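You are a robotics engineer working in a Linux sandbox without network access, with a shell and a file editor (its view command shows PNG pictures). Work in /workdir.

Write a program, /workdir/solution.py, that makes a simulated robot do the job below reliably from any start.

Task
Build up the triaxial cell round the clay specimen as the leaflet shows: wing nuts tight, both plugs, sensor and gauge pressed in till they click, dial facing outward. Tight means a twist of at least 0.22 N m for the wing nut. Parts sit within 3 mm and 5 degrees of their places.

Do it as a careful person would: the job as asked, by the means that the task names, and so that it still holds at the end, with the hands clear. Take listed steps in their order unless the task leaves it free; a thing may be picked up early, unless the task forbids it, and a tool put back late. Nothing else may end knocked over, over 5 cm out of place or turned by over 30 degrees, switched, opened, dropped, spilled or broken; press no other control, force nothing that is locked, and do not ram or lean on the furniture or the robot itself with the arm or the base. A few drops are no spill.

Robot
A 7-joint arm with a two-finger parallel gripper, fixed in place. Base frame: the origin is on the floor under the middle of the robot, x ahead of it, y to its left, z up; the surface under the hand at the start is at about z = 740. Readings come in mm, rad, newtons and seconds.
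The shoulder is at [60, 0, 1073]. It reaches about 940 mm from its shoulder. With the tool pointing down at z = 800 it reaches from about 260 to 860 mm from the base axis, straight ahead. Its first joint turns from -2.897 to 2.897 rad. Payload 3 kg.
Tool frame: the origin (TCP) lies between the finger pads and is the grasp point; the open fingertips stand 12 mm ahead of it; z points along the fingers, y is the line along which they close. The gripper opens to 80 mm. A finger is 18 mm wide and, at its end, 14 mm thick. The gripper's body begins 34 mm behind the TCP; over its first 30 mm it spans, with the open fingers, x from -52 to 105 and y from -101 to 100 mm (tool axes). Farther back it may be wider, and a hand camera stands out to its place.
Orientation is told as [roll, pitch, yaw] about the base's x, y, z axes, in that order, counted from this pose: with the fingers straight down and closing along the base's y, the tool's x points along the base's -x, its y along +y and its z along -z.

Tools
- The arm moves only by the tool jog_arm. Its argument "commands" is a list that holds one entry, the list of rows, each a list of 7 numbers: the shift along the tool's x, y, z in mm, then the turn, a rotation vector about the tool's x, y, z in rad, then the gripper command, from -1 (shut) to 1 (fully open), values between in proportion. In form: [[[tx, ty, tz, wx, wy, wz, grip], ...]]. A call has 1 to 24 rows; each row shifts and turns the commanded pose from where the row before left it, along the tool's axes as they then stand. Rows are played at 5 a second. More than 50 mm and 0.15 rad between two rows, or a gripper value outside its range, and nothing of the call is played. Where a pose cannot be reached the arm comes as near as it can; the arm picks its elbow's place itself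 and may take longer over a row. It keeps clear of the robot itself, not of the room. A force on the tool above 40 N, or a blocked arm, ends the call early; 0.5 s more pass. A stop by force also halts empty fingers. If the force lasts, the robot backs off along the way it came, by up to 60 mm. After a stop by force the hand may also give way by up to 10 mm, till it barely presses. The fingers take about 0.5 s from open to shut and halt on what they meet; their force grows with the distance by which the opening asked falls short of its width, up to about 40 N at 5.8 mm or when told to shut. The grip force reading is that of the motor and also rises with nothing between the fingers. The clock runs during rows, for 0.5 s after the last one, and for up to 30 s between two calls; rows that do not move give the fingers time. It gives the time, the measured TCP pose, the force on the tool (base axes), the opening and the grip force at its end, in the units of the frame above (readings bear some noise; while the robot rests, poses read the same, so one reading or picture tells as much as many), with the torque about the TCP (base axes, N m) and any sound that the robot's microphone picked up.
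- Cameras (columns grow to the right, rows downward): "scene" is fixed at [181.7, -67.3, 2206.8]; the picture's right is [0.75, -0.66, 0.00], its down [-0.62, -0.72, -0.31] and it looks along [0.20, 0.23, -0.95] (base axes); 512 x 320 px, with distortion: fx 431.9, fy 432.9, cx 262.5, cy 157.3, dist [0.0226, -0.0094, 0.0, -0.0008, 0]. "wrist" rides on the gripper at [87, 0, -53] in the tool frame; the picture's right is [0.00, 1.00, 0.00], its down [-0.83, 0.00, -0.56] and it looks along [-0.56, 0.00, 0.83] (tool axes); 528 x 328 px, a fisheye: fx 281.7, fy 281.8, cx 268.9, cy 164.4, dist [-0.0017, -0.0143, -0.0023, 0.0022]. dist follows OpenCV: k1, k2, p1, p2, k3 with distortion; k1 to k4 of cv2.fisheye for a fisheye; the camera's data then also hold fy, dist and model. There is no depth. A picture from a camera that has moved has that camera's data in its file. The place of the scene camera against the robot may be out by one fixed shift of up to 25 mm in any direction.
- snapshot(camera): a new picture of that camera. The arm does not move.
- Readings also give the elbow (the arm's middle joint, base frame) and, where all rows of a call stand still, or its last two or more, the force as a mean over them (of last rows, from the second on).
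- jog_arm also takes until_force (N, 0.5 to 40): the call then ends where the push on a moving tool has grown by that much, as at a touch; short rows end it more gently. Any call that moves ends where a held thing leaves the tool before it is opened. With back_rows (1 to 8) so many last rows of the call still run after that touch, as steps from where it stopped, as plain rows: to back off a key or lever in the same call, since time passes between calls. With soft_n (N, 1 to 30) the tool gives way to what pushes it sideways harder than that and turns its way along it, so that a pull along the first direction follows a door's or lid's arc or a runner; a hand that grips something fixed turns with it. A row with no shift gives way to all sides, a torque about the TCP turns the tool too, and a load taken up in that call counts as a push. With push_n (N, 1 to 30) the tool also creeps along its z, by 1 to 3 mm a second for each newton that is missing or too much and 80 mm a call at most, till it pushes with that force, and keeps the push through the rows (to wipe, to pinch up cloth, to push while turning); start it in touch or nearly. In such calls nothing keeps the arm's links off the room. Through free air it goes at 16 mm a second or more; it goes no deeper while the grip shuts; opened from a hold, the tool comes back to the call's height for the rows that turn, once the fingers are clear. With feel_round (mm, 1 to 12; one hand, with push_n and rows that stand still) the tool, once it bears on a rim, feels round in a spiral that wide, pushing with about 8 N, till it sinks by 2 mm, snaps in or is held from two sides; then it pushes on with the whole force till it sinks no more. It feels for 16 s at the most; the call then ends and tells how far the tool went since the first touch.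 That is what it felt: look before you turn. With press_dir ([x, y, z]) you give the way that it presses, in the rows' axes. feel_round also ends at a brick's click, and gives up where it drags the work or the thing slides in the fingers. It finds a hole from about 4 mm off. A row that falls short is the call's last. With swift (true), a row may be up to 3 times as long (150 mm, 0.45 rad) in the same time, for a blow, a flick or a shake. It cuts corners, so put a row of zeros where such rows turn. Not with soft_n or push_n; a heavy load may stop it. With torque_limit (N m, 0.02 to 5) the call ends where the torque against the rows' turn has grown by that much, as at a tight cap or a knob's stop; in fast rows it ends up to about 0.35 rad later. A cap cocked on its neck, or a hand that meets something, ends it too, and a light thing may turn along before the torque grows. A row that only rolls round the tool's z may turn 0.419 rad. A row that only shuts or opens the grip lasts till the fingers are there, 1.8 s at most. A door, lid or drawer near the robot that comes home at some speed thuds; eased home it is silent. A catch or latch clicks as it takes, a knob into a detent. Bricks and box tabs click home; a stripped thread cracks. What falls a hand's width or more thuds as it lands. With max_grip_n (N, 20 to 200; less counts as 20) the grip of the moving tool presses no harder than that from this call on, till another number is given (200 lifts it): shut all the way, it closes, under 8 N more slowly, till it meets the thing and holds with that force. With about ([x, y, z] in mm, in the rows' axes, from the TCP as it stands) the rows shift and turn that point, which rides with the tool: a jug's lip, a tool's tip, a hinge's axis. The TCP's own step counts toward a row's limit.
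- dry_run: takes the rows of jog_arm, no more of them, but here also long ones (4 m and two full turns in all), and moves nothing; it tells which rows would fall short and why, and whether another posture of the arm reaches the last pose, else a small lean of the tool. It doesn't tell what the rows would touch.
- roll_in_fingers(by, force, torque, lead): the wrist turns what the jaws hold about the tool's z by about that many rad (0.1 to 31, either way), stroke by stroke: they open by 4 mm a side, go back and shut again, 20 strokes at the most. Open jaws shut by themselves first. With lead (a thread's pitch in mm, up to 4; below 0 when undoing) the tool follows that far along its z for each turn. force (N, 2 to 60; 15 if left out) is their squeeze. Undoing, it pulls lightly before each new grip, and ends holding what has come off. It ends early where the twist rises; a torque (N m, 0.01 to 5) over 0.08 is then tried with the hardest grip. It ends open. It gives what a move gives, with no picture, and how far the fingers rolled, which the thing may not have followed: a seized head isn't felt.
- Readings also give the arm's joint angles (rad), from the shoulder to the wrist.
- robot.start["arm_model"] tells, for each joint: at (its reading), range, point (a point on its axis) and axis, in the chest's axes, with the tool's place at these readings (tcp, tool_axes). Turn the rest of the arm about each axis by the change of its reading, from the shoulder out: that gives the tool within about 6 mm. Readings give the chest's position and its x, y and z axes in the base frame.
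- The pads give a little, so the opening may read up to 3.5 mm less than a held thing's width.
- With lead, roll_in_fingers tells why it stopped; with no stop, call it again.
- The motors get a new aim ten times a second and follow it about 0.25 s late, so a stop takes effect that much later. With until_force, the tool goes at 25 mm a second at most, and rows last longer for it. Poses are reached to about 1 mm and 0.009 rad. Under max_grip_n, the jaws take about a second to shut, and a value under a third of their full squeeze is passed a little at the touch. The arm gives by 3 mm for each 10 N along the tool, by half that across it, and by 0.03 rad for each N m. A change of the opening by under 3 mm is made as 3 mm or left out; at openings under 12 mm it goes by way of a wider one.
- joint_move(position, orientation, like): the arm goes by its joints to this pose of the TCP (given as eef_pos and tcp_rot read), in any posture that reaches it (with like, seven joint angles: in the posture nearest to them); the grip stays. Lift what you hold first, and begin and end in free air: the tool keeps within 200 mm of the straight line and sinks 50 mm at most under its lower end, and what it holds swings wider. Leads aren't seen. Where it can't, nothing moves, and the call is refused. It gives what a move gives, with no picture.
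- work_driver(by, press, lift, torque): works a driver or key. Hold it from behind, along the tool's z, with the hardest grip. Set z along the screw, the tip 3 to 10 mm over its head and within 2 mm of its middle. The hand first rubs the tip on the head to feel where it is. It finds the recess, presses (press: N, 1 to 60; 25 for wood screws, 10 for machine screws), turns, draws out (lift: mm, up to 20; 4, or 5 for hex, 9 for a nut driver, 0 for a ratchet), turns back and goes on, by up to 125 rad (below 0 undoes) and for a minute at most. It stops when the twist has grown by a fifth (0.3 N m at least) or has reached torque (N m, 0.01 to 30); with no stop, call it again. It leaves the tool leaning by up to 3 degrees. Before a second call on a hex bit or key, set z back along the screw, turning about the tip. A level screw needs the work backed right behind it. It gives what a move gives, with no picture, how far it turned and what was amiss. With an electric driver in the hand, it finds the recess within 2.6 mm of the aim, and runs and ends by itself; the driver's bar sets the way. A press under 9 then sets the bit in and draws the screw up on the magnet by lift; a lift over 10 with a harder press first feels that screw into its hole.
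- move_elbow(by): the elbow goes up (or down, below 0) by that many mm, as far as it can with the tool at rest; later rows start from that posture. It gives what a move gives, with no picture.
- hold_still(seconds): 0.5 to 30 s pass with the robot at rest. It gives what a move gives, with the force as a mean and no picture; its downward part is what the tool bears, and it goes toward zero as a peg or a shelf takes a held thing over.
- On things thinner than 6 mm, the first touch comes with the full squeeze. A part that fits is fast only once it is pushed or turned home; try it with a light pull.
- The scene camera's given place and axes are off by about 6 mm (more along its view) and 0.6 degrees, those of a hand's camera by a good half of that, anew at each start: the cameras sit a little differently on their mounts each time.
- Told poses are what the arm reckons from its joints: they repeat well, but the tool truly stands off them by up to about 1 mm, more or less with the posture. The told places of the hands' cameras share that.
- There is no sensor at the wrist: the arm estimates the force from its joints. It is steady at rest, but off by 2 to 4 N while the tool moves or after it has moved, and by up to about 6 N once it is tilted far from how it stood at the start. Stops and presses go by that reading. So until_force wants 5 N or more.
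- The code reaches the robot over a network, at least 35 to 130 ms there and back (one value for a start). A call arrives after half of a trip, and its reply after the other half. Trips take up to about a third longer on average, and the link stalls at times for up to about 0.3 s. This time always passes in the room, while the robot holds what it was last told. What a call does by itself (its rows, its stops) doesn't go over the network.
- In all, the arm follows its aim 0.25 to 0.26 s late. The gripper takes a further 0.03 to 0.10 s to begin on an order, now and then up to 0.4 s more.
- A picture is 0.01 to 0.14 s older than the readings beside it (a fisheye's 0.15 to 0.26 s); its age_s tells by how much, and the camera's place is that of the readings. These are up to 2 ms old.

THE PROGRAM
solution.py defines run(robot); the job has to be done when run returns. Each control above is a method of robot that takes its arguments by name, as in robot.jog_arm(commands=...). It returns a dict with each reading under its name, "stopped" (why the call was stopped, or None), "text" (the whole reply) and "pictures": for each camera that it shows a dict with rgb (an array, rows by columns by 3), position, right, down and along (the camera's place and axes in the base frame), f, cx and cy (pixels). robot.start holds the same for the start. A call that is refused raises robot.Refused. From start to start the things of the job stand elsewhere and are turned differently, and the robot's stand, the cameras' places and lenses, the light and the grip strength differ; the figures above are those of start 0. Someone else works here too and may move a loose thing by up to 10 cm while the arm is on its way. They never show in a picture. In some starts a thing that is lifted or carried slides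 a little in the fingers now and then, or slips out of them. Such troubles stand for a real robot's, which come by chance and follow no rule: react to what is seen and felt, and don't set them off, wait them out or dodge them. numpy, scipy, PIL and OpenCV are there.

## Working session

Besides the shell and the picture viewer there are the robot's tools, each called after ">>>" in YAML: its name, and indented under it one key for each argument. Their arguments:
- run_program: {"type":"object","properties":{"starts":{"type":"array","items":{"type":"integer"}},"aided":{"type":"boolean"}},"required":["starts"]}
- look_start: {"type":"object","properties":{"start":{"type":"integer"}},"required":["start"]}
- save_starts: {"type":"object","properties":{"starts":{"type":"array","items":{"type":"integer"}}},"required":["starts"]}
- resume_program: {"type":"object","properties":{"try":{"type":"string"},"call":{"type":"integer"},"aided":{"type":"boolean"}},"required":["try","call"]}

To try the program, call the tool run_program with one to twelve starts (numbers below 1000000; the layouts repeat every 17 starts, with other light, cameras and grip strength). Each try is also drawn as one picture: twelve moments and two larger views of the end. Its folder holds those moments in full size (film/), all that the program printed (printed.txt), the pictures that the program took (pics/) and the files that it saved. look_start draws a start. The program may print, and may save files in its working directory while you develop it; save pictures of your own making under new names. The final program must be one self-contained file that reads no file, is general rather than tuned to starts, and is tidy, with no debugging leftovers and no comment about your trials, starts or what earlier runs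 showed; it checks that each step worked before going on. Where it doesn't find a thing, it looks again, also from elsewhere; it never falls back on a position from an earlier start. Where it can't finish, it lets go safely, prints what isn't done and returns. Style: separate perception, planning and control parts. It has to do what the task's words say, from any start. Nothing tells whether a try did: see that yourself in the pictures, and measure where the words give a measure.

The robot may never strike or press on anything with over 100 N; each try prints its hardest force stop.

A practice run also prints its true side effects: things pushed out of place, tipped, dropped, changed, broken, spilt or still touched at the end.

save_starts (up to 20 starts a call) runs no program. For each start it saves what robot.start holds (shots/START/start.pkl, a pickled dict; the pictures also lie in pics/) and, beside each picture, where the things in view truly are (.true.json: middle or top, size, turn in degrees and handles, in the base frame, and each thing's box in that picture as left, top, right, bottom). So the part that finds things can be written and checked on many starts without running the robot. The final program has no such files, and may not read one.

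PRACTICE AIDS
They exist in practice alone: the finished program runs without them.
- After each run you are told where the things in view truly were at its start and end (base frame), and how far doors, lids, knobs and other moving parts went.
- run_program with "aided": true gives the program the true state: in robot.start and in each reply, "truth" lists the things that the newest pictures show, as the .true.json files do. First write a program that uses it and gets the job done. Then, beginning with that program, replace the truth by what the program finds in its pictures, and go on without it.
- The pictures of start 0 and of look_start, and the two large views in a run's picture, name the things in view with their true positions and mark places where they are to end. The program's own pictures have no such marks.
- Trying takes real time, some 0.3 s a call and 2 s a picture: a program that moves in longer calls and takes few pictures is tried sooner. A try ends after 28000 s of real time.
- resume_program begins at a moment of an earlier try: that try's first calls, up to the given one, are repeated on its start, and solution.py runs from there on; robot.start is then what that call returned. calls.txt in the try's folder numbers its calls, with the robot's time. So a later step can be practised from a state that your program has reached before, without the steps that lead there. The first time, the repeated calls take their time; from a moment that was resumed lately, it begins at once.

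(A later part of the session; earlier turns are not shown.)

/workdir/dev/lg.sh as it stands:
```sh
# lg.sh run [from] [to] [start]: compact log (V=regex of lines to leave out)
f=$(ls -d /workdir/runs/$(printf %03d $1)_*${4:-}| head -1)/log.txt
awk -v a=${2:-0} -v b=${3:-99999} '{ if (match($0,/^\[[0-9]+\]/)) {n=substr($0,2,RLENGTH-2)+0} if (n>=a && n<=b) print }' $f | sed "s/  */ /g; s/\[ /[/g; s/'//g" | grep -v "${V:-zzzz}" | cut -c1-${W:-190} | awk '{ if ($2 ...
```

>>> run_program:
  starts: [136,139,142,143,148,149,150,3001,3009]
  aided: true

```text
start 136: the program ran to its end; ended at 2383 s after 1403 calls; force stops 0; side effects: none; picture: runs/048_start136/film.png
truly, at the start (base frame, mm): cell base middle [525.0, 409.0, 837.0], turned -48.0 degrees; red sealing ring middle [258.0, 420.0, 759.0], turned -30.0 degrees; porous disc middle [128.0, 454.0, 760.0], turned -30.0 degrees; clay specimen middle [702.0, 251.0, 778.0], turned 102.0 degrees; porous disc middle [163.0, 516.0, 760.0], turned -30.0 degrees; brass loading cap middle [358.0, 318.0, 750.0], turned -173.0 degrees; steel ball middle [513.0, 168.0, 747.0], turned -83.0 degrees; clear cell wall middle [420.0, 577.0, 812.0], turned -26.0 degrees; blue cell head middle [232.0, 705.0, 763.0], turned -21.0 degrees; loading ram middle [298.0, 259.0, 778.0], turned 156.0 degrees; wing nut middle [481.0, 99.0, 749.0], turned 35.0 degrees; wing nut middle [878.0, 74.0, 749.0], turned -13.0 degrees; wing nut middle [758.0, -42.0, 749.0], turned 4.0 degrees; wing nut middle [801.0, 122.0, 749.0], turned -176.0 degrees; yellow vent plug middle [362.0, 158.0, 748.0], turned -82.0 degrees; blue pressure sensor middle [579.0, 265.0, 751.0], turned -142.0 degrees
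truly, at the end (base frame, mm): cell base middle [525.0, 408.0, 837.0], turned -48.0 degrees; red sealing ring middle [545.0, 427.0, 764.0], turned -79.0 degrees; clear cell wall middle [543.0, 427.0, 839.0], turned -46.0 degrees; blue cell head middle [543.0, 426.0, 929.0], turned -48.0 degrees; loading ram middle [543.0, 427.0, 947.0], turned 156.0 degrees; wing nut middle [547.0, 501.0, 936.0], turned -54.0 degrees; wing nut middle [540.0, 351.0, 936.0], turned -61.0 degrees; wing nut middle [469.0, 429.0, 936.0], turned -6.0 degrees; wing nut middle [619.0, 422.0, 936.0], turned -105.0 degrees; yellow vent plug middle [516.0, 401.0, 929.0], turned -125.0 degrees; blue pressure sensor middle [421.0, 389.0, 798.0], turned 166.0 degrees; pressure gauge middle [458.0, 348.0, 806.0], turned -48.0 degrees; red blanking plug middle [495.0, 307.0, 785.0], turned -41.0 degrees; ribbed parts board middle [210.0, 447.0, 748.0], turned -30.0 degrees; ball holder middle [599.0, 111.0, 748.0], turned -45.0 degrees
undone [] calls 1403 pics 172 cpu 351 mb 338 t 2383.0

start 139: the program ran to its end; ended at 2354 s after 1399 calls; force stops 0; side effects: none; picture: runs/048_start139/film.png
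truly, at the start (base frame, mm): cell base middle [524.0, 482.0, 837.0], turned -44.0 degrees; red sealing ring middle [300.0, 516.0, 759.0], turned -32.0 degrees; porous disc middle [171.0, 555.0, 760.0], turned -32.0 degrees; clay specimen middle [862.0, 226.0, 778.0], turned -120.0 degrees; porous disc middle [210.0, 616.0, 760.0], turned -32.0 degrees; brass loading cap middle [804.0, 275.0, 750.0], turned -85.0 degrees; steel ball middle [569.0, 82.0, 747.0], turned -145.0 degrees; clear cell wall middle [425.0, 668.0, 812.0], turned 14.0 degrees; blue cell head middle [246.0, 832.0, 763.0], turned -106.0 degrees; loading ram middle [391.0, 388.0, 778.0], turned -5.0 degrees; wing nut middle [426.0, 332.0, 749.0], turned -93.0 degrees; wing nut middle [524.0, 183.0, 749.0], turned 29.0 degrees; wing nut middle [742.0, 72.0, 749.0], turned -49.0 degrees; wing nut middle [513.0, 271.0, 749.0], turned -130.0 degrees; yellow vent plug middle [695.0, 19.0, 748.0], turned 137.0 degrees; blue pressure sensor middle [619.0, 117.0, 751.0], turned -132.0 degrees
truly, at the end (base frame, mm): cell base middle [523.0, 482.0, 837.0], turned -44.0 degrees; red sealing ring middle [541.0, 501.0, 764.0], turned -77.0 degrees; clay specimen middle [541.0, 503.0, 835.0], turned 60.0 degrees; clear cell wall middle [541.0, 501.0, 839.0], turned -2.0 degrees; blue cell head middle [541.0, 502.0, 929.0], turned -44.0 degrees; loading ram middle [541.0, 501.0, 947.0], turned -5.0 degrees; wing nut middle [617.0, 502.0, 936.0], turned -22.0 degrees; wing nut middle [467.0, 500.0, 936.0], turned -101.0 degrees; wing nut middle [542.0, 426.0, 936.0], turned -131.0 degrees; wing nut middle [541.0, 576.0, 936.0], turned -158.0 degrees; yellow vent plug middle [515.0, 475.0, 929.0],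 turned -139.0 degrees; blue pressure sensor middle [421.0, 456.0, 798.0], turned 136.0 degrees; pressure gauge middle [461.0, 418.0, 806.0], turned -45.0 degrees; red blanking plug middle [500.0, 379.0, 785.0], turned -37.0 degrees; ribbed parts board middle [254.0, 546.0, 748.0], turned -32.0 degrees; ball holder middle [634.0, 217.0, 748.0], turned -45.0 degrees
472 gers did not get the nut; undone [] calls 1399 pics 171 cpu 365 mb 337 t 2353.5

start 142: the program ran to its end; ended at 2513 s after 1472 calls; force stops 0; side effects: none; picture: runs/048_start142/film.png
truly, at the start (base frame, mm): cell base middle [476.0, 348.0, 837.0], turned -36.0 degrees; red sealing ring middle [275.0, 462.0, 759.0], turned -46.0 degrees; porous disc middle [158.0, 529.0, 760.0], turned -46.0 degrees; clay specimen middle [655.0, -35.0, 778.0], turned 66.0 degrees; porous disc middle [210.0, 580.0, 760.0], turned -46.0 degrees; brass loading cap middle [493.0, 112.0, 750.0], turned 43.0 degrees; steel ball middle [596.0, 97.0, 747.0], turned -91.0 degrees; clear cell wall middle [446.0, 594.0, 812.0], turned 98.0 degrees; blue cell head middle [301.0, 705.0, 763.0], turned -65.0 degrees; loading ram middle [608.0, 23.0, 778.0], turned 94.0 degrees; wing nut middle [726.0, -104.0, 749.0], turned -117.0 degrees; wing nut middle [839.0, -34.0, 749.0], turned 116.0 degrees; wing nut middle [788.0, -170.0, 749.0], turned -91.0 degrees; wing nut middle [669.0, 255.0, 749.0], turned -69.0 degrees; yellow vent plug middle [678.0, 66.0, 748.0], turned 105.0 degrees; blue pressure sensor middle [791.0, -117.0, 751.0], turned -130.0 degrees
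truly, at the end (base frame, mm): cell base middle [476.0, 348.0, 837.0], turned -36.0 degrees; red sealing ring middle [491.0, 369.0, 764.0], turned -112.0 degrees; clear cell wall middle [492.0, 369.0, 839.0], turned 78.0 degrees; blue cell head middle [492.0, 370.0, 929.0], turned -36.0 degrees; loading ram middle [492.0, 370.0, 947.0], turned 104.0 degrees; wing nut middle [565.0, 381.0, 936.0], turned -96.0 degrees; wing nut middle [417.0, 358.0, 936.0], turned 129.0 degrees; wing nut middle [480.0, 443.0, 936.0], turned 121.0 degrees; wing nut middle [503.0, 295.0, 936.0], turned 124.0 degrees; yellow vent plug middle [470.0, 340.0, 929.0], turned -64.0 degrees; pressure gauge middle [423.0, 276.0, 806.0], turned -36.0 degrees; red blanking plug middle [467.0, 243.0, 785.0], turned -86.0 degrees; ribbed parts board middle [236.0, 502.0, 748.0], turned -46.0 degrees
undone [] calls 1472 pics 175 cpu 390 mb 336 t 2512.7

start 143: the program ran to its end; ended at 3072 s after 1973 calls; force stops 0; side effects: none; picture: runs/048_start143/film.png
truly, at the start (base frame, mm): cell base middle [404.0, 307.0, 837.0], turned 149.0 degrees; red sealing ring middle [184.0, 473.0, 759.0], turned -44.0 degrees; porous disc middle [66.0, 538.0, 760.0], turned -44.0 degrees; clay specimen middle [696.0, -92.0, 778.0], turned 138.0 degrees; porous disc middle [116.0, 590.0, 760.0], turned -44.0 degrees; brass loading cap middle [573.0, 383.0, 750.0], turned 159.0 degrees; clear cell wall middle [347.0, 559.0, 812.0], turned -70.0 degrees; blue cell head middle [403.0, 738.0, 763.0], turned 125.0 degrees; loading ram middle [644.0, 459.0, 778.0], turned -43.0 degrees; wing nut middle [695.0, 311.0, 749.0], turned -136.0 degrees; wing nut middle [516.0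, 75.0, 749.0], turned 42.0 degrees; wing nut middle [634.0, 68.0, 749.0], turned 45.0 degrees; wing nut middle [587.0, 32.0, 749.0], turned 120.0 degrees; yellow vent plug middle [860.0, 42.0, 748.0], turned -131.0 degrees; blue pressure sensor middle [838.0, 89.0, 751.0], turned -139.0 degrees; pressure gauge middle [723.0, 16.0, 751.0], turned -90.0 degrees
truly, at the end (base frame, mm): cell base middle [404.0, 307.0, 837.0], turned 149.0 degrees; red sealing ring middle [391.0, 284.0, 764.0], turned -120.0 degrees; blue cell head middle [390.0, 284.0, 929.0], turned 149.0 degrees; loading ram middle [390.0, 284.0, 947.0], turned 123.0 degrees; wing nut middle [318.0, 267.0, 936.0], turned 64.0 degrees; wing nut middle [408.0, 212.0, 936.0], turned -119.0 degrees; wing nut middle [463.0, 302.0, 936.0], turned 143.0 degrees; wing nut middle [373.0, 357.0, 936.0], turned -55.0 degrees; yellow vent plug middle [409.0, 316.0, 929.0], turned 63.0 degrees; blue pressure sensor middle [838.0, 89.0, 751.0], turned -139.0 degrees; pressure gauge middle [479.0, 496.0, 759.0], turned -69.0 degrees; red blanking plug middle [404.0, 412.0, 785.0], turned 69.0 degrees; ball holder middle [571.0, 129.0, 748.0], turned -50.0 degrees; drilled parts block middle [674.0, 159.0, 752.0], turned -52.0 degrees; ribbed parts board middle [145.0, 512.0, 748.0], turned -44.0 degrees
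1622 ge is nowhere to be seen; 1668 auge is not where it was; 1971 ge is nowhere to be seen; Trouble('the gauge is nowhere to be seen')
undone ['gauge'] calls 1973 pics 300 cpu 613 mb 341 t 3071.6

start 148: the program ran to its end; ended at 2466 s after 1465 calls; force stops 1, the hardest at 40 N; side effects: none; picture: runs/048_start148/film.png
truly, at the start (base frame, mm): cell base middle [546.0, -153.0, 837.0], turned 2.0 degrees; red sealing ring middle [348.0, 52.0, 759.0], turned -97.0 degrees; porous disc middle [327.0, 186.0, 760.0], turned -97.0 degrees; clay specimen middle [378.0, -514.0, 778.0], turned 60.0 degrees; porous disc middle [399.0, 177.0, 760.0], turned -97.0 degrees; brass loading cap middle [464.0, -675.0, 750.0], turned 131.0 degrees; steel ball middle [407.0, -676.0, 747.0], turned 98.0 degrees; clear cell wall middle [506.0, 41.0, 812.0], turned -3.0 degrees; blue cell head middle [610.0, 200.0, 763.0], turned -66.0 degrees; loading ram middle [327.0, -649.0, 778.0], turned 50.0 degrees; wing nut middle [315.0, -147.0, 749.0], turned 101.0 degrees; wing nut middle [358.0, -254.0, 749.0], turned 109.0 degrees; wing nut middle [569.0, -373.0, 749.0], turned -87.0 degrees; wing nut middle [319.0, -347.0, 749.0], turned 153.0 degrees; yellow vent plug middle [401.0, -353.0, 748.0], turned -76.0 degrees; blue pressure sensor middle [430.0, -598.0, 751.0], turned -81.0 degrees
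truly, at the end (base frame, mm): cell base middle [546.0, -153.0, 837.0], turned 2.0 degrees; red sealing ring middle [545.0, -127.0, 764.0], turned -141.0 degrees; clear cell wall middle [545.0, -127.0, 839.0], turned -8.0 degrees; blue cell head middle [545.0, -127.0, 929.0], turned 1.0 degrees; loading ram middle [545.0, -126.0, 947.0], turned -95.0 degrees; wing nut middle [491.0, -75.0, 936.0], turned -100.0 degrees; wing nut middle [600.0, -178.0, 936.0], turned -110.0 degrees; wing nut middle [494.0, -181.0, 936.0], turned -60.0 degrees; wing nut middle [597.0, -72.0, 936.0], turned 31.0 degrees; yellow vent plug middle [546.0, -164.0, 929.0], turned -85.0 degrees; blue pressure sensor middle [494.0, -244.0, 798.0], turned -148.0 degrees; pressure gauge middle [549.0, -243.0, 806.0], turned 2.0 degrees; red blanking plug middle [604.0, -241.0, 785.0], turned 95.0 degrees; ball holder middle [402.0, -445.0, 748.0], turned -90.0 degrees; drilled parts block middle [490.0, -475.0, 752.0], turned -90.0 degrees; leaflet middle [757.0, -532.0, 873.0], turned -75.0 degrees
undone [] calls 1465 pics 168 cpu 326 mb 346 t 2466.4

start 149: the program ran to its end; ended at 2347 s after 1347 calls; force stops 0; side effects: none; picture: runs/048_start149/film.png
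truly, at the start (base frame, mm): cell base middle [396.0, 402.0, 837.0], turned -46.0 degrees; red sealing ring middle [159.0, 434.0, 759.0], turned -36.0 degrees; porous disc middle [32.0, 480.0, 760.0], turned -36.0 degrees; clay specimen middle [645.0, 231.0, 778.0], turned -134.0 degrees; porous disc middle [74.0, 538.0, 760.0], turned -36.0 degrees; brass loading cap middle [214.0, 289.0, 750.0], turned -118.0 degrees; steel ball middle [327.0, 154.0, 747.0], turned 178.0 degrees; clear cell wall middle [272.0, 554.0, 812.0], turned -87.0 degrees; blue cell head middle [175.0, 784.0, 763.0], turned -82.0 degrees; loading ram middle [486.0, 299.0, 778.0], turned -24.0 degrees; wing nut middle [609.0, 279.0, 749.0], turned -92.0 degrees; wing nut middle [453.0, 90.0, 749.0], turned -3.0 degrees; wing nut middle [527.0, 107.0, 749.0], turned -14.0 degrees; wing nut middle [609.0, -49.0, 749.0], turned -88.0 degrees; yellow vent plug middle [361.0, 119.0, 748.0], turned -42.0 degrees; blue pressure sensor middle [563.0, 36.0, 751.0], turned 164.0 degrees
truly, at the end (base frame, mm): cell base middle [396.0, 402.0, 837.0], turned -46.0 degrees; red sealing ring middle [415.0, 421.0, 764.0], turned -79.0 degrees; clay specimen middle [415.0, 419.0, 835.0], turned 75.0 degrees; clear cell wall middle [415.0, 420.0, 839.0], turned -116.0 degrees; blue cell head middle [416.0, 420.0, 929.0], turned -46.0 degrees; loading ram middle [416.0, 420.0, 947.0], turned 168.0 degrees; wing nut middle [340.0, 421.0, 936.0], turned 148.0 degrees; wing nut middle [490.0, 418.0, 936.0], turned 42.0 degrees; wing nut middle [414.0, 345.0, 936.0], turned 97.0 degrees; wing nut middle [417.0, 495.0, 936.0], turned -80.0 degrees; yellow vent plug middle [389.0, 395.0, 929.0], turned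 -135.0 degrees; blue pressure sensor middle [293.0, 379.0, 798.0], turned 148.0 degrees; pressure gauge middle [331.0, 339.0, 806.0], turned -45.0 degrees; red blanking plug middle [370.0, 300.0, 785.0], turned -45.0 degrees; ribbed parts board middle [114.0, 466.0, 748.0], turned -36.0 degrees; ball holder middle [493.0, 146.0, 748.0], turned -45.0 degrees
undone [] calls 1347 pics 152 cpu 320 mb 337 t 2347.2

start 150: the program ran to its end; ended at 3809 s after 2109 calls; force stops 0; side effects: cell block was pushed out of place; picture: runs/048_start150/film.png
truly, at the start (base frame, mm): cell base middle [592.0, 213.0, 837.0], turned -37.0 degrees; red sealing ring middle [320.0, 302.0, 759.0], turned -45.0 degrees; porous disc middle [203.0, 368.0, 760.0], turned -45.0 degrees; clay specimen middle [890.0, 172.0, 778.0], turned -136.0 degrees; porous disc middle [254.0, 419.0, 760.0], turned -45.0 degrees; brass loading cap middle [520.0, 49.0, 750.0], turned -96.0 degrees; steel ball middle [556.0, -28.0, 747.0], turned -38.0 degrees; clear cell wall middle [488.0, 400.0, 812.0], turned 73.0 degrees; blue cell head middle [311.0, 584.0, 763.0], turned 93.0 degrees; loading ram middle [771.0, 167.0, 778.0], turned 156.0 degrees; wing nut middle [440.0, 102.0, 749.0], turned -37.0 degrees; wing nut middle [685.0, -84.0, 749.0], turned 130.0 degrees; wing nut middle [847.0, -140.0, 749.0], turned 54.0 degrees; wing nut middle [733.0, -152.0, 749.0], turned 121.0 degrees; yellow vent plug middle [609.0, 33.0, 748.0], turned -137.0 degrees; blue pressure sensor middle [929.0, 4.0, 751.0], turned -30.0 degrees
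truly, at the end (base frame, mm): cell base middle [591.0, 213.0, 837.0], turned -37.0 degrees; red sealing ring middle [606.0, 234.0, 764.0], turned -96.0 degrees; porous disc middle [608.0, 234.0, 793.0], turned -127.0 degrees; clay specimen middle [608.0, 235.0, 835.0], turned 94.0 degrees; porous disc middle [607.0, 235.0, 876.0], turned -52.0 degrees; brass loading cap middle [607.0, 235.0, 890.0], turned -43.0 degrees; clear cell wall middle [608.0, 235.0, 839.0], turned 52.0 degrees; blue cell head middle [607.0, 234.0, 929.0], turned -38.0 degrees; loading ram middle [745.0, 121.0, 749.0], turned 102.0 degrees; wing nut middle [597.0, 308.0, 936.0], turned 156.0 degrees; wing nut middle [533.0, 224.0, 936.0], turned -148.0 degrees; wing nut middle [681.0, 244.0, 936.0], turned 18.0 degrees; wing nut middle [617.0, 160.0, 936.0], turned -30.0 degrees; yellow vent plug middle [585.0, 205.0, 929.0], turned -86.0 degrees; blue pressure sensor middle [929.0, 4.0, 751.0], turned -30.0 degrees; pressure gauge middle [945.0, -48.0, 751.0], turned -108.0 degrees
215 ipped out of the fingers; 272 me to rest at its height; 322 ipped out of the fingers; 379 me to rest at its height; 440 me to rest at its height; 788 ipped out of the fingers; 835 ipped out of the fingers; 997 ipped out of the fingers; 1072 ipped out of the fingers; 1153 ipped out of the fingers; 1200 ipped out of the fingers; 1877  ram is not where it was; W ram W ram W ram KeyError('time cap')
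undone ['loading ram'] calls 2109 pics 309 cpu 872 mb 344 t 3808.8

start 3001: the program ran to its end; ended at 608 s after 427 calls; force stops 0; side effects: none; picture: runs/048_start3001/film.png
truly, at the start (base frame, mm): cell base middle [493.0, 437.0, 837.0], turned 124.0 degrees; red sealing ring middle [184.0, 507.0, 759.0], turned -42.0 degrees; porous disc middle [63.0, 566.0, 760.0], turned -42.0 degrees; clay specimen middle [735.0, -15.0, 778.0], turned 147.0 degrees; porous disc middle [111.0, 620.0, 760.0], turned -42.0 degrees; brass loading cap middle [549.0, 260.0, 750.0], turned 29.0 degrees; clear cell wall middle [476.0, 672.0, 812.0], turned 136.0 degrees; blue cell head middle [270.0, 769.0, 763.0], turned 61.0 degrees; loading ram middle [685.0, 403.0, 778.0], turned -7.0 degrees; wing nut middle [461.0, 206.0, 749.0], turned 61.0 degrees; wing nut middle [695.0, 116.0, 749.0], turned -29.0 degrees; wing nut middle [627.0, -2.0, 749.0], turned 54.0 degrees; wing nut middle [905.0, 121.0, 749.0], turned -166.0 degrees; yellow vent plug middle [559.0, 191.0, 748.0], turned 171.0 degrees; blue pressure sensor middle [737.0, 273.0, 751.0], turned -111.0 degrees; pressure gauge middle [603.0, 83.0, 751.0], turned -4.0 degrees
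truly, at the end (base frame, mm): cell base middle [493.0, 437.0, 837.0], turned 124.0 degrees; red sealing ring middle [184.0, 507.0, 759.0], turned -42.0 degrees; porous disc middle [63.0, 566.0, 760.0], turned -42.0 degrees; clay specimen middle [735.0, -15.0, 778.0], turned 147.0 degrees; porous disc middle [111.0, 620.0, 760.0], turned -42.0 degrees; brass loading cap middle [549.0, 260.0, 750.0], turned 29.0 degrees; clear cell wall middle [476.0, 672.0, 812.0], turned 136.0 degrees; blue cell head middle [270.0, 769.0, 763.0], turned 61.0 degrees; wing nut middle [461.0, 206.0, 749.0], turned 61.0 degrees; wing nut middle [695.0, 116.0, 749.0], turned -29.0 degrees; wing nut middle [627.0, -2.0, 749.0], turned 54.0 degrees; wing nut middle [905.0, 121.0, 749.0], turned -166.0 degrees; blue pressure sensor middle [598.0, 441.0, 798.0], turned -78.0 degrees; pressure gauge middle [568.0, 487.0, 806.0], turned 124.0 degrees; red blanking plug middle [537.0, 533.0, 785.0], turned 35.0 degrees; drilled parts block middle [682.0, 223.0, 752.0], turned -45.0 degrees
undone ['sealing ring'] calls 427 pics 63 cpu 198 mb 340 t 607.9

start 3009: the program ran to its end; ended at 544 s after 373 calls; force stops 0; side effects: none; picture: runs/048_start3009/film.png
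truly, at the start (base frame, mm): cell base middle [525.0, 409.0, 837.0], turned -48.0 degrees; red sealing ring middle [258.0, 420.0, 759.0], turned -30.0 degrees; porous disc middle [128.0, 454.0, 760.0], turned -30.0 degrees; clay specimen middle [702.0, 251.0, 778.0], turned 102.0 degrees; porous disc middle [163.0, 516.0, 760.0], turned -30.0 degrees; brass loading cap middle [358.0, 318.0, 750.0], turned -173.0 degrees; clear cell wall middle [420.0, 577.0, 812.0], turned -26.0 degrees; blue cell head middle [232.0, 705.0, 763.0], turned -21.0 degrees; loading ram middle [298.0, 259.0, 778.0], turned 156.0 degrees; wing nut middle [481.0, 99.0, 749.0], turned 35.0 degrees; wing nut middle [878.0, 74.0, 749.0], turned -13.0 degrees; wing nut middle [758.0, -42.0, 749.0], turned 4.0 degrees; wing nut middle [801.0, 122.0, 749.0], turned -176.0 degrees; yellow vent plug middle [362.0, 158.0, 748.0], turned -82.0 degrees; blue pressure sensor middle [579.0, 265.0, 751.0], turned -142.0 degrees; pressure gauge middle [453.0, 249.0, 751.0], turned 98.0 degrees
truly, at the end (base frame, mm): cell base middle [525.0, 408.0, 837.0], turned -48.0 degrees; red sealing ring middle [258.0, 420.0, 759.0], turned -30.0 degrees; porous disc middle [128.0, 454.0, 760.0], turned -30.0 degrees; clay specimen middle [702.0, 251.0, 778.0], turned 102.0 degrees; porous disc middle [163.0, 516.0, 760.0], turned -30.0 degrees; brass loading cap middle [358.0, 318.0, 750.0], turned -173.0 degrees; steel ball middle [513.0, 168.0, 747.0], turned -83.0 degrees; clear cell wall middle [420.0, 577.0, 812.0], turned -26.0 degrees; blue cell head middle [232.0, 705.0, 763.0], turned -21.0 degrees; loading ram middle [298.0, 259.0, 778.0], turned 156.0 degrees; wing nut middle [481.0, 99.0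, 749.0], turned 35.0 degrees; wing nut middle [878.0, 74.0, 749.0], turned -13.0 degrees; wing nut middle [758.0, -42.0, 749.0], turned 4.0 degrees; wing nut middle [801.0, 122.0, 749.0], turned -176.0 degrees; yellow vent plug middle [362.0, 158.0, 748.0], turned -82.0 degrees; blue pressure sensor middle [422.0, 388.0, 798.0], turned 180.0 degrees
undone ['sealing ring'] calls 373 pics 60 cpu 203 mb 341 t 544.4
```

```bash
cd /workdir; grep CHECKPOINT runs/048_start143/log.txt | tail -3; N=70 W=170 bash dev/lg.sh 48 1380 1973 143
```

```text
[1194] CHECKPOINT vent plug t 2014.4 cpu 305
[1233] CHECKPOINT loading ram t 2071.5 cpu 307
[1317] CHECKPOINT red plug t 2181.4 cpu 314

[1382] in hand gauge TB [-3.7 0.9 0.7] t14 y149
[1382] confirm base 0.19 moved [-0.2 3.6 -0. ] 0.012 TB [0.5 0. 0.7] t0 y149
[1385] in hand gauge TB [-3.3 0.5 0. ] t14 y148
[1385] confirm base 0.47 moved [-0. -0. -0.] 0.001 TB [0.6 0.1 0.7] t0 y149
[1387] jog_ until_force=10.0 [451.6 388.3 820.4] F [-4.7, 2.9, 1.5] w 48.6 [stopped in row 11: touch] | L0.3 [-1.40.1]
[1388] jog_ until_force=16.0 [451.8 388.4 820.4] F [-5.0, 2.6, 1.5] w 48.6 [stopped in row 6: touch]
[1389] jog_ until_force=26.0 [452.3 389.2 820.4] F [-4.5, 1.6, 2.7] w 48.6 [stopped in row 8: touch]
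[1390] jog_ until_force=34.0 [452.9 390.1 819.9] F [-1.8, 0.4, 2.2] w 48.6 [stopped in row 10: touch] | L-20.1 [-0.2-0.3]
[1398] LOSE gauge [450.3 383.8 805.5]
[1398] SITS None [0. 0. -0.]
[1398] SEEK gauge
[1398] SEEK LOST gauge [450.3 383.8 740. ]
[1427] adopt gauge [482.1 502.2 751. ] None TB [-3.1 -6.2 8. ] t66 y-69
[1427] found NOTHING
[1600] confirm base 0.34 moved [0.2 -0.6 0. ] 0.004 TB [0.3 0.7 0.7] t0 y149
[1600] confirm rack 0.84 moved [0.5 0.4 0. ] 0.005 
[1600] confirm tray 0.69 moved [-0.4 0.3 -0. ] 0.0 
[1600] confirm holder 0.67 moved [-0.6 0.4 -0. ] 0.001 
[1612] adopt gauge [481.5 497.7 751. ] None TB [-2.5 -1.7 8. ] t66 y-69
[1612] found NOTHING | L-19.7 [-1.-0.3]
[1622] LOSE gauge [450.9 383. 805.5]
[1622] SITS None [0. 0. 0.]
[1622] TROUBLE fit the gauge is nowhere to be seen
[1622] WITHDRAW
[1624] LOOK ROUND [506.2 24.8 836.3]
[1637] confirm rack 0.78 moved [0.6 -0.2 0. ] 0.001 
[1637] LOOK ROUND [160.3 480.8 836.3]
[1650] confirm tray 0.69 moved [-0. -0.5 -0. ] 0.002 
[1650] LOOK ROUND [403.7 306.3 836.3]
[1663] PICK gauge [475.4 472.2 751. ] cost 15 tilt 50 40 -> press base w 50.0 True 61.0
[1668] confirm gauge 0.0 moved [0. 0. 0.] 0.0 TB [3.6 23.8 8. ] t66 y-69
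[1668] TROUBLE pick the gauge is not where it was
[1668] LOSE gauge [475.4 472.2 751. ]
[1669] SEEK LOST gauge [475.4 472.2 740. ]
[1698] adopt gauge [480.9 497.7 751. ] None TB [-1.9 -1.7 8. ] t66 y-69
[1710] adopt gauge [568.6 270.4 773. ] None TB [-89.6 225.6 -14. ] t66 y-69
[1723] adopt gauge [271.1 462. 751. ] None TB [207.9 34. 8. ] t66 y-69
[1723] found NOTHING
[1723] SEEK gauge
[1723] SEEK LOST gauge [475.4 472.2 740. ]
[1752] adopt gauge [480. 497.2 751. ] None TB [-1. -1.2 8. ] t66 y-69
[1764] adopt gauge [568.2 270.3 773. ] None TB [-89.2 225.7 -14. ] t66 y-69
[1776] adopt gauge [425.3 396.9 773. ] None TB [53.7 99.1 -14. ] t66 y-69
[1776] found NOTHING
[1949] confirm base 0.33 moved [0.2 -0.3 0. ] 0.009 TB [-0.1 1.1 0.7] t0 y149
[1949] confirm rack 0.85 moved [-0.6 0.3 0. ] 0.001 
[1949] confirm tray 0.69 moved [0.1 0.5 -0. ] 0.001 
[1949] confirm holder 0.69 moved [0.3 0. -0. ] 0.002 
[1961] adopt gauge [481.3 497.1 751. ] None TB [-2.3 -1.1 8. ] t66 y-69
[1961] found NOTHING | L-19.8 [-1.10.2]
[1971] LOSE gauge [451.9 382.1 805.5]
[1971] SITS None [0. 0. 0.]
[1971] TROUBLE fit the gauge is nowhere to be seen
[1971] WITHDRAW
```

```bash
cd /workdir && grep CHECKPOINT runs/048_start150/log.txt | tail -3; N=60 W=170 bash dev/lg.sh 48 1860 2109 150; for s in 3001 3009; do grep -A12 OFFSET runs/048_start$s/log.txt | grep -v "confirm\|in hand\|PICK\|CHECK\|picked" | sed 's/  */ /g' | cut -c1-120; done
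```

```text
[1541] CHECKPOINT wing nut 4 t 2744.4 cpu 773
[1813] CHECKPOINT tight t 3332.9 cpu 778
[1871] CHECKPOINT vent plug t 3422.2 cpu 782

[1861] in hand vent plug TB [-0.1 -0.6 0.7] t0 y-85
[1861] confirm head 0.35 moved [0.1 1.1 -0. ] 0.008 TB [-0.1 -0.9 -0.5] t0 y-38
[1864] in hand vent plug TB [-0.2 -0.4 0.5] t0 y-86
[1864] confirm head 0.64 moved [-0. -0.1 -0. ] 0.002 TB [-0.1 -0.7 -0.5] t0 y-38
[1867] jog_ until_force=10.0 [583.5 197.6 941.6] F [0.5, -1.3, 5.4] w 14.8 [stopped in row 11: touch] | L0.8 [0.-0.4]
[1868] jog_ until_force=16.0 [583.7 197.4 941.6] F [0.3, -0.3, 7.0] w 14.8 [stopped in row 6: touch]
[1869] jog_ until_force=26.0 [583.9 197.7 940.2] F [1.8, 0.2, 3.3] w 14.8 [heard: snap, stopped in row 9: touch]
[1871] SITS True [0. -0. -0.]
[1871] CHECKPOINT vent plug t 3422.2 cpu 782
[1871] PICK ram [771.1 167.1 777. ] cost 12 tilt 0 0 -> slide head w 22.0 True 33.0
[1877] confirm ram 0.0 moved [0. 0. 0.] 0.0 TB [-23.1 4.9 -28. ] t85 y100
[1877] TROUBLE pick the ram is not where it was
[1877] LOSE ram [771.1 167.1 777. ]
[1878] SEEK LOST ram [771.1 167.1 740. ]
[1895] confirm rack 0.86 moved [-0.7 0.5 0. ] 0.003 
[1908] adopt ram [749.7 171.6 749.1] (array([749.5, 172.7, 749.1]), np.float64(1.31), [0.0, 1.0, 0.09], TB [-1.5 -0.7 -0.1] t85 y100) 
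[1908] found [749.5 172.7 749.1] 1.31 TB [-1.5 -0.7 -0.1] t85 y100
[1908] LOOK ROUND [749.5 172.7 749.1]
[1921] confirm leaflet 0.84 moved [0.1 0.1 0. ] 0.0 
[1921] confirm rack 0.83 moved [0.1 0.2 0. ] 0.001 
[1921] confirm ram 0.41 moved [-0.3 -1.5 0. ] 0.024 TB [-1.4 -0. -0.1] t85 y100
[1921] WORK LOOSE ram [749.4 172. 749.1]
[1921] SHOVE [754.9 201. 757.6] [-6.4 -32.4]
[1924] move by=300 [755.3 201.1 850.1] F [0.6, -1.3, 2.8] w 80.0 [out of reach, approached as far as the arm can: row 1]
[1924] ELBOW 0.658 0.41 | L4.8 [-0.6-0.3] | L-0.1 [-0.-0.]
[1930] LOSE ram [749.4 172. 749.1]
[1931] SEEK LOST ram [749.4 172. 740. ]
[1948] confirm leaflet 0.83 moved [0.2 0.9 -0. ] 0.001 
[1948] confirm rack 0.83 moved [0.4 0. -0. ] 0.0 
[1948] confirm red plug 0.48 moved [-0.8 0.3 0. ] 0.031 
[1961] adopt ram [743.2 149.1 749.1] (array([742.9, 149. , 749.1]), np.float64(1.46), [-0.0, 1.0, 0.09], TB [-0.9 0. -0.1] t85 y91) 
[1961] found [742.9 149. 749.1] 1.46 TB [-0.9 0. -0.1] t85 y91
[1961] ASIDE red plug
[1961] PICK red plug [726.7 81.5 750. ] cost 14 tilt 30 30 -> set None w 20.0 True 31.0
[1966] confirm red plug 0.35 moved [0.8 -0.2 -0. ] 0.016 
[1969] confirm red plug 0.64 moved [-0.1 -0.1 0. ] 0.004  | L-0.2 [0.3-0.1]
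[1975] picked True 18.8
[1981] in hand red plug 
[1984] in hand red plug  | L0.4 [0.4-0.7]
[1989] aside True
[1989] LOOK ROUND [742.9 149. 749.1]
[2002] confirm leaflet 0.89 moved [-0.5 -0.5 0. ] 0.0 
[2002] confirm rack 0.84 moved [-0.1 0.1 0. ] 0.0 
[2002] confirm ram 0.54 moved [-0.4 1.2 0. ] 0.01 TB [-0.4 -0.8 -0.1] t85 y91
[2002] LOOK ROUND [742.4 149.8 749.1]
[2015] confirm leaflet 0.91 moved [0.1 -0.4 0. ] 0.002 
[2015] confirm rack 0.82 moved [-0. -0.2 0. ] 0.0 
[2015] confirm ram 0.47 moved [-0.3 0.3 0. ] 0.003 TB [-0. -0.9 -0.1] t85 y91
[2015] WORK LOOSE ram [742. 149.9 749.1]
[2015] SHOVE [748.6 184.3 757.6] [-6.4 -32.4]
[2018] move by=300 [748.9 183.8 850.4] F [3.0, 0.0, 2.3] w 80.0 [out of reach, approached as far as the arm can: row 1]
[2018] ELBOW 0.49 0.314 | L0.4 [-0.2-0.3]
[2023] LOSE ram [742. 149.9 749.1]
[2024] SEEK LOST ram [742. 149.9 740. ]
[2041] confirm leaflet 0.84 moved [0.4 0.5 0. ] 0.001 
[2041] confirm rack 0.9 moved [-0.6 0.2 0. ] 0.002 
[2054] adopt ram [739.7 132.2 749.1] (array([739.1, 132.3, 749.1]), np.float64(1.45), [-0.0, 1.0, 0.09], TB [-1.1 0.7 -0.1] t85 y94) 
[2054] found [739.1 132.3 749.1] 1.45 TB [-1.1 0.7 -0.1] t85 y94
[2054] LOOK ROUND [739.1 132.3 749.1]
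[220] OFFSET 2.3 -1.3
[223] jog_ until_force=10.0 [540.7 532.8 806.4] F [0.6, 1.0, 1.3] w 19.2 ['stopped in row 8: touch']
[223] L 12.0 [0.9 1. ]
[223] side [0.6, 1.0, 1.3]
[226] jog_ until_force=10.0 [541.1 533.2 806.2] F [0.2, 1.2, 1.1] w 19.2 ['stopped in row 5: touch']
[226] L 11.8 [0.4 0.9]
[226] side [0.2, 1.2, 1.1]
[229] jog_ until_force=10.0 [540.3 532.7 806.2] F [0.3, 1.4, 0.3] w 19.2 ['stopped in row 5: touch']
[229] L 11.8 [ 0.5 -0.1]
[229] side [0.3, 1.4, 0.3]
[232] jog_ until_force=10.0 [538.4 532.7 805.1] F [0.1, 1.9, 1.0] w 19.2 ['stopped in row 4: touch']
[232] L 10.7 [-0.6 0.4]
[232] side [0.1, 1.9, 1.0]
--
[317] OFFSET 0.7 -2.4
[320] jog_ until_force=10.0 [568.4 485.3 828.8] F [0.1, 3.2, -0.4] w 49.0 ['stopped in row 8: touch']
[320] L 10.8 [-0.3 0.9]
[320] side [0.1, 3.2, -0.4]
[323] jog_ until_force=10.0 [570.1 484.6 830.3] F [0.1, 2.6, 1.1] w 49.0 ['stopped in row 4: touch']
[323] L 12.3 [ 0.6 -0.3]
[323] side [0.1, 2.6, 1.1]
[326] jog_ until_force=10.0 [568.3 486.4 819.7] F [-1.5, 2.0, 1.1] w 49.0 ['stopped in row 10: touch']
[326] L 1.7 [-0.4 1. ]
[327] jog_ until_force=16.0 [568.4 486.5 819.7] F [-1.9, 1.7, 2.0] w 49.0 ['stopped in row 7: touch']
[328] jog_ until_force=26.0 [568. 486.7 818.4] F [-1.6, 3.6, 1.1] w 49.0 ['heard: snap', 'stopped in row 10: touch']
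[330] SITS True [ 0. -0. -0.]
--
[379] OFFSET 2.2 1.0
[382] jog_ until_force=10.0 [601.9 437.8 826.6] F [-2.7, 1.4, 1.1] w 21.0 ['stopped in row 8: touch']
[382] L 11.4 [-0.5 0.1]
[382] side [-2.7, 1.4, 1.1]
[385] jog_ until_force=10.0 [603.6 437.7 827.4] F [-1.9, 1.5, 2.3] w 21.0 ['stopped in row 4: touch']
[385] L 12.2 [ 0.3 -0.5]
[385] side [-1.9, 1.5, 2.3]
[388] jog_ until_force=10.0 [602.8 439.1 827.6] F [-2.7, 1.1, 1.1] w 21.0 ['stopped in row 4: touch']
[388] L 12.4 [0.4 0.4]
[388] side [-2.7, 1.1, 1.1]
[391] jog_ until_force=10.0 [601.4 438.1 826.2] F [-2.2, 0.8, 0.6] w 21.0 ['stopped in row 5: touch']
[391] L 11.0 [-0.2 -0.1]
[391] side [-2.2, 0.8, 0.6]
[195] OFFSET 1.0 -1.7
[198] jog_ until_force=10.0 [501.4 301.4 806.4] F [-5.6, 0.6, 1.0] w 18.8 ['stopped in row 7: touch']
[198] L 11.9 [-0. 0.5]
[198] side [-5.6, 0.6, 1.0]
[201] jog_ until_force=10.0 [502.5 300.9 806.8] F [-4.1, 0.5, 0.0] w 18.8 ['stopped in row 4: touch']
[201] L 12.3 [ 0.2 -0.5]
[201] side [-4.1, 0.5, 0.0]
[204] jog_ until_force=10.0 [502.2 301.4 806.6] F [-3.7, 0.8, -0.1] w 18.8 ['stopped in row 4: touch']
[204] L 12.1 [ 0.8 -0.5]
[204] side [-3.7, 0.8, -0.1]
[207] jog_ until_force=10.0 [500.1 302.3 805.1] F [-3.7, 1.2, 0.2] w 18.8 ['stopped in row 5: touch']
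[207] L 10.6 [-0.5 0.9]
[207] side [-3.7, 1.2, 0.2]
--
[287] OFFSET 0.1 -1.7
[290] jog_ until_force=10.0 [459. 347. 819.1] F [-3.8, 1.0, 1.0] w 48.9 ['stopped in row 13: touch']
[290] L 1.2 [-0.1 1.3]
[291] jog_ until_force=16.0 [459. 346.9 819.1] F [-2.8, 2.0, 1.4] w 48.9 ['stopped in row 6: touch']
[292] jog_ until_force=26.0 [458.7 347.2 817.7] F [-2.0, 2.0, -1.0] w 48.9 ['heard: snap', 'stopped in row 7: touch']
[294] SITS True [0. 0. 0.]
[306] L 0.2 [0.5 0.3]
--
[349] OFFSET -0.6 2.6
[352] jog_ until_force=10.0 [415.2 392.4 825.8] F [-0.3, -0.7, 3.1] w 21.0 ['stopped in row 8: touch']
[352] L 11.9 [-0.7 -0.1]
[352] side [-0.3, -0.7, 3.1]
[355] jog_ until_force=10.0 [416.8 392.9 826. ] F [0.5, -0.3, 1.4] w 21.0 ['stopped in row 4: touch']
[355] L 12.1 [ 0. -0.1]
[355] side [0.5, -0.3, 1.4]
[358] jog_ until_force=10.0 [416.3 393.7 826. ] F [0.8, -0.2, 1.6] w 21.0 ['stopped in row 4: touch']
[358] L 12.1 [0.4 0.2]
[358] side [0.8, -0.2, 1.6]
[361] jog_ until_force=10.0 [415.3 392.9 825.9] F [0.6, -0.1, 1.0] w 21.0 ['stopped in row 4: touch']
[361] L 12.0 [ 0.2 -0.1]
[361] side [0.6, -0.1, 1.0]
```

```bash
cd /workdir && N=20 W=150 bash dev/lg.sh 48 1317 1381 143; echo; grep -n "confirm rack\|confirm ram\|TROUBLE\|found\|jog_ \[" runs/048_start150/log.txt | sed 's/  */ /g' | cut -c1-150 | head -60; echo; grep -l "until_force=34" runs/0[34]*/log.txt | wc -l;  grep -A1 "until_force=3[46]" runs/0[34]*/log.txt | sed 's/  */ /g; s/runs.//; s/.log.txt//' | grep -v "^--" | cut -c1-150 | head -20
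```

```text
[1317] SITS True [0. 0. -0.]
[1317] CHECKPOINT red plug t 2181.4 cpu 314
[1317] PICK gauge [723.1 17. 751. ] cost 36 tilt 30 64 -> slide rack w 50.0 True 61.0
[1323] confirm gauge 0.32 moved [-0.1 1.4 0. ] 0.011 TB [0. -2. -0.] t90 y-90
[1326] confirm gauge 0.49 moved [0.1 -0.2 0. ] 0.001 TB [-0.1 -1.9 -0. ] t90 y-90 | L0.2 [-0.80.6]
[1332] picked True 48.8
[1336] in hand gauge TB [0.6 -0.3 0.1] t3 y8
[1339] in hand gauge TB [0.6 0.6 -0.4] t3 y8 | L12.2 [-0.4-0.4]
[1342] side [-1.7, 1.5, 2.6] | L12.5 [0.0.5]
[1345] side [-1.5, 1.5, 0.9] | L12.5 [0.5-0.4]
[1348] side [-1.1, 1.8, 1.5] | L12.4 [0.1-0.2]
[1351] side [-1.8, 2.2, 2.5] | L0.7 [0.2-0.2]
[1356] PICK gauge [743.6 68.5 791.5] cost 14 tilt 50 50 -> press base w 50.0 True 61.0
[1362] confirm gauge 0.3 moved [-9.9 -3.9 -0. ] 0.003 TB [3.3 1.4 0.5] t14 y7
[1362] picked False 79.6
[1362] PICK gauge [733.7 64.6 791.5] cost 14 tilt 50 50 -> press base w 50.0 True 61.0
[1367] confirm gauge 0.43 moved [0. -0.1 -0. ] 0.004 TB [3.3 1.5 0.5] t14 y7
[1370] confirm gauge 0.42 moved [0.2 -0. -0. ] 0.002 TB [3.1 1.5 0.5] t14 y7 | L0.1 [-0.-0.2]
[1377] picked True 48.6

39:[215] jog_ [891. 172.7 850.1] F [-0.3, -1.7, 0.7] w 25.2 ['stopped in row 5: the held thing left the tool']
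40:[215] TROUBLE pick the part slipped out of the fingers
44:[233] confirm rack 0.96 moved [ 0.5 -0.4 0. ] 0.003 
46:[233] confirm ram 0.43 moved [ 0.2 -0.1 0. ] 0.005 TB [-0.1 -0.4 1. ] t0 y156
48:[245] found [882.4 113.2 758.9] 1.66 TB [-0.4 -0.2 0.1] t90 y169
58:[272] TROUBLE place the specimen does not come to rest at its height
65:[301] confirm rack 0.0 moved [0. 0. 0.] 0.0 
78:[322] jog_ [849.3 146.2 812.7] F [-0.1, -1.2, 2.2] w 12.2 ['stopped in row 7: the held thing left the tool']
79:[322] TROUBLE place the part slipped out of the fingers
83:[340] confirm rack 0.0 moved [0. 0. 0.] 0.0 
86:[340] confirm ram 0.41 moved [-0. -0.3 0. ] 0.0 TB [-0.1 -0.1 1. ] t0 y156
88:[352] found [869.9 125.7 758.9] 1.71 TB [-0.9 -0.7 0.1] t90 y137
97:[379] TROUBLE place the specimen does not come to rest at its height
114:[440] TROUBLE place the specimen does not come to rest at its height
254:[788] jog_ [436. 420.6 806. ] F [0.4, -0.5, 0.4] w 0.0 ['stopped in row 5: the held thing left the tool']
255:[788] TROUBLE pick the part slipped out of the fingers
259:[818] found [437.3 420.6 751.9] 1.29 TB [-0.3 -0.6 0.1] t0 y-79
265:[835] jog_ [455.6 415.1 839.2] F [-0.5, -1.0, 0.8] w 0.0 ['stopped in row 5: the held thing left the tool']
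266:[835] TROUBLE place the part slipped out of the fingers
270:[865] found [446.7 417.8 751.9] 1.29 TB [-0.7 -0.8 0.1] t0 y-83
307:[997] jog_ [458.5 404.1 841.4] F [-0.3, -2.4, 0.7] w 0.0 ['stopped in row 5: the held thing left the tool']
308:[997] TROUBLE place the part slipped out of the fingers
312:[1028] found [389.8 361. 749.7] 1.49 TB [ 0.2 0. -0.7] t90 y-49
328:[1072] jog_ [466.4 391.4 868.7] F [1.5, -0.9, 0.8] w 0.0 ['stopped in row 7: the held thing left the tool']
329:[1072] TROUBLE place the part slipped out of the fingers
334:[1102] found [563.5 537.1 750.1] 1.54 TB [-0.5 -0.1 -1.1] t90 y-180
354:[1153] jog_ [441.6 421.4 820.9] F [-1.2, -1.4, 0.5] w 0.0 ['stopped in row 19: the held thing left the tool']
355:[1153] TROUBLE place the part slipped out of the fingers
359:[1183] found [347. 415.3 751.9] 1.35 TB [ 0. -1.3 0.1] t0 y-71
365:[1200] jog_ [492.8 298.9 946.4] F [0.9, -3.0, 1.1] w 0.0 ['heard: thud', 'stopped in row 20: the held thing left the tool']
366:[1200] TROUBLE place the part slipped out of the fingers
372:[1230] found [482.5 317.7 751.9] 1.35 TB [-0.5 0.3 0.1] t0 y9
562:[1877] confirm ram 0.0 moved [0. 0. 0.] 0.0 TB [-23.1 4.9 -28. ] t85 y100
563:[1877] TROUBLE pick the ram is not where it was
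566:[1895] confirm rack 0.86 moved [-0.7 0.5 0. ] 0.003 
568:[1908] found [749.5 172.7 749.1] 1.31 TB [-1.5 -0.7 -0.1] t85 y100
571:[1921] confirm rack 0.83 moved [0.1 0.2 0. ] 0.001 
572:[1921] confirm ram 0.41 moved [-0.3 -1.5 0. ] 0.024 TB [-1.4 -0. -0.1] t85 y100
582:[1948] confirm rack 0.83 moved [ 0.4 0. -0. ] 0.0 
585:[1961] found [742.9 149. 749.1] 1.46 TB [-0.9 0. -0.1] t85 y91
598:[2002] confirm rack 0.84 moved [-0.1 0.1 0. ] 0.0 
599:[2002] confirm ram 0.54 moved [-0.4 1.2 0. ] 0.01 TB [-0.4 -0.8 -0.1] t85 y91
602:[2015] confirm rack 0.82 moved [-0. -0.2 0. ] 0.0 
603:[2015] confirm ram 0.47 moved [-0.3 0.3 0. ] 0.003 TB [-0. -0.9 -0.1] t85 y91
612:[2041] confirm rack 0.9 moved [-0.6 0.2 0. ] 0.002 
614:[2054] found [739.1 132.3 749.1] 1.45 TB [-1.1 0.7 -0.1] t85 y94
617:[2067] confirm rack 0.81 moved [ 0.5 -0.3 -0. ] 0.002 
618:[2067] confirm ram 0.52 moved [0.3 0.6 0. ] 0.008 TB [-1.3 0.3 -0.1] t85 y94
621:[2080] confirm rack 0.81 moved [0.2 0. 0. ] 0.0 
622:[2080] confirm ram 0.43 moved [ 0.6 -0.2 0. ] 0.0 TB [-1.9 0.6 -0.1] t85 y94
628:[2105] confirm rack 0.87 moved [-0.1 -0.1 -0. ] 0.0 

9
035_start52:[238] jog_ until_force=34.0 [575.5 374.1 938.7] F [-6.1, -2.7, 32.2] w 14.6 ['heard: snap']
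035_start52-[238] pressed -0.7 0
035_start52:[296] jog_ until_force=34.0 [575.5 374. 941.4] F [-2.0, -1.5, 5.9] w 14.6 ['heard: snap', 'stopped in row 11: touch']
035_start52-[296] pressed 0.7 0
035_start52:[377] jog_ until_force=34.0 [574.7 374.8 940.5] F [-0.8, -1.4, 1.0] w 14.6 ['heard: snap', 'stopped in row 11: touch']
035_start52-[377] pressed 0.4 0
035_start55:[311] jog_ until_force=34.0 [492.3 361.3 936.9] F [-1.5, -2.4, 34.8] w 14.6 ['heard: snap']
035_start55-[311] pressed -2.3 0
035_start55:[558] jog_ until_force=34.0 [494.2 362.1 937.3] F [-4.7, -4.7, 33.2] w 14.6 ['heard: snap']
035_start55-[558] pressed -2.0 0
035_start55:[612] jog_ until_force=34.0 [493.2 362.1 937.5] F [-3.3, 0.4, 5.7] w 14.6 ['heard: snap', 'stopped in row 10: touch']
035_start55-[612] pressed -1.5 0
035_start55:[744] jog_ until_force=34.0 [492.7 362.1 937.2] F [-2.6, -0.4, 32.2] w 14.6 ['heard: snap']
035_start55-[744] pressed -2.3 0
035_start57:[276] jog_ until_force=34.0 [469.1 331.1 939. ] F [-0.9, 0.3, 5.3] w 14.8 ['heard: snap', 'stopped in row 11: the force on the tool passed
035_start57-[276] pressed -1.0 0
035_start57:[334] jog_ until_force=34.0 [469.6 331.8 938.1] F [-0.1, 1.6, 5.9] w 14.4 ['heard: snap', 'stopped in row 10: touch']
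035_start57-[334] pressed -1.2 0
035_start57:[530] jog_ until_force=34.0 [469.5 333.4 939.3] F [0.5, 0.4, 5.4] w 14.8 ['heard: snap', 'stopped in row 11: touch']
035_start57-[530] pressed -0.9 0
```

View /workdir/runs/048_start150/film.png

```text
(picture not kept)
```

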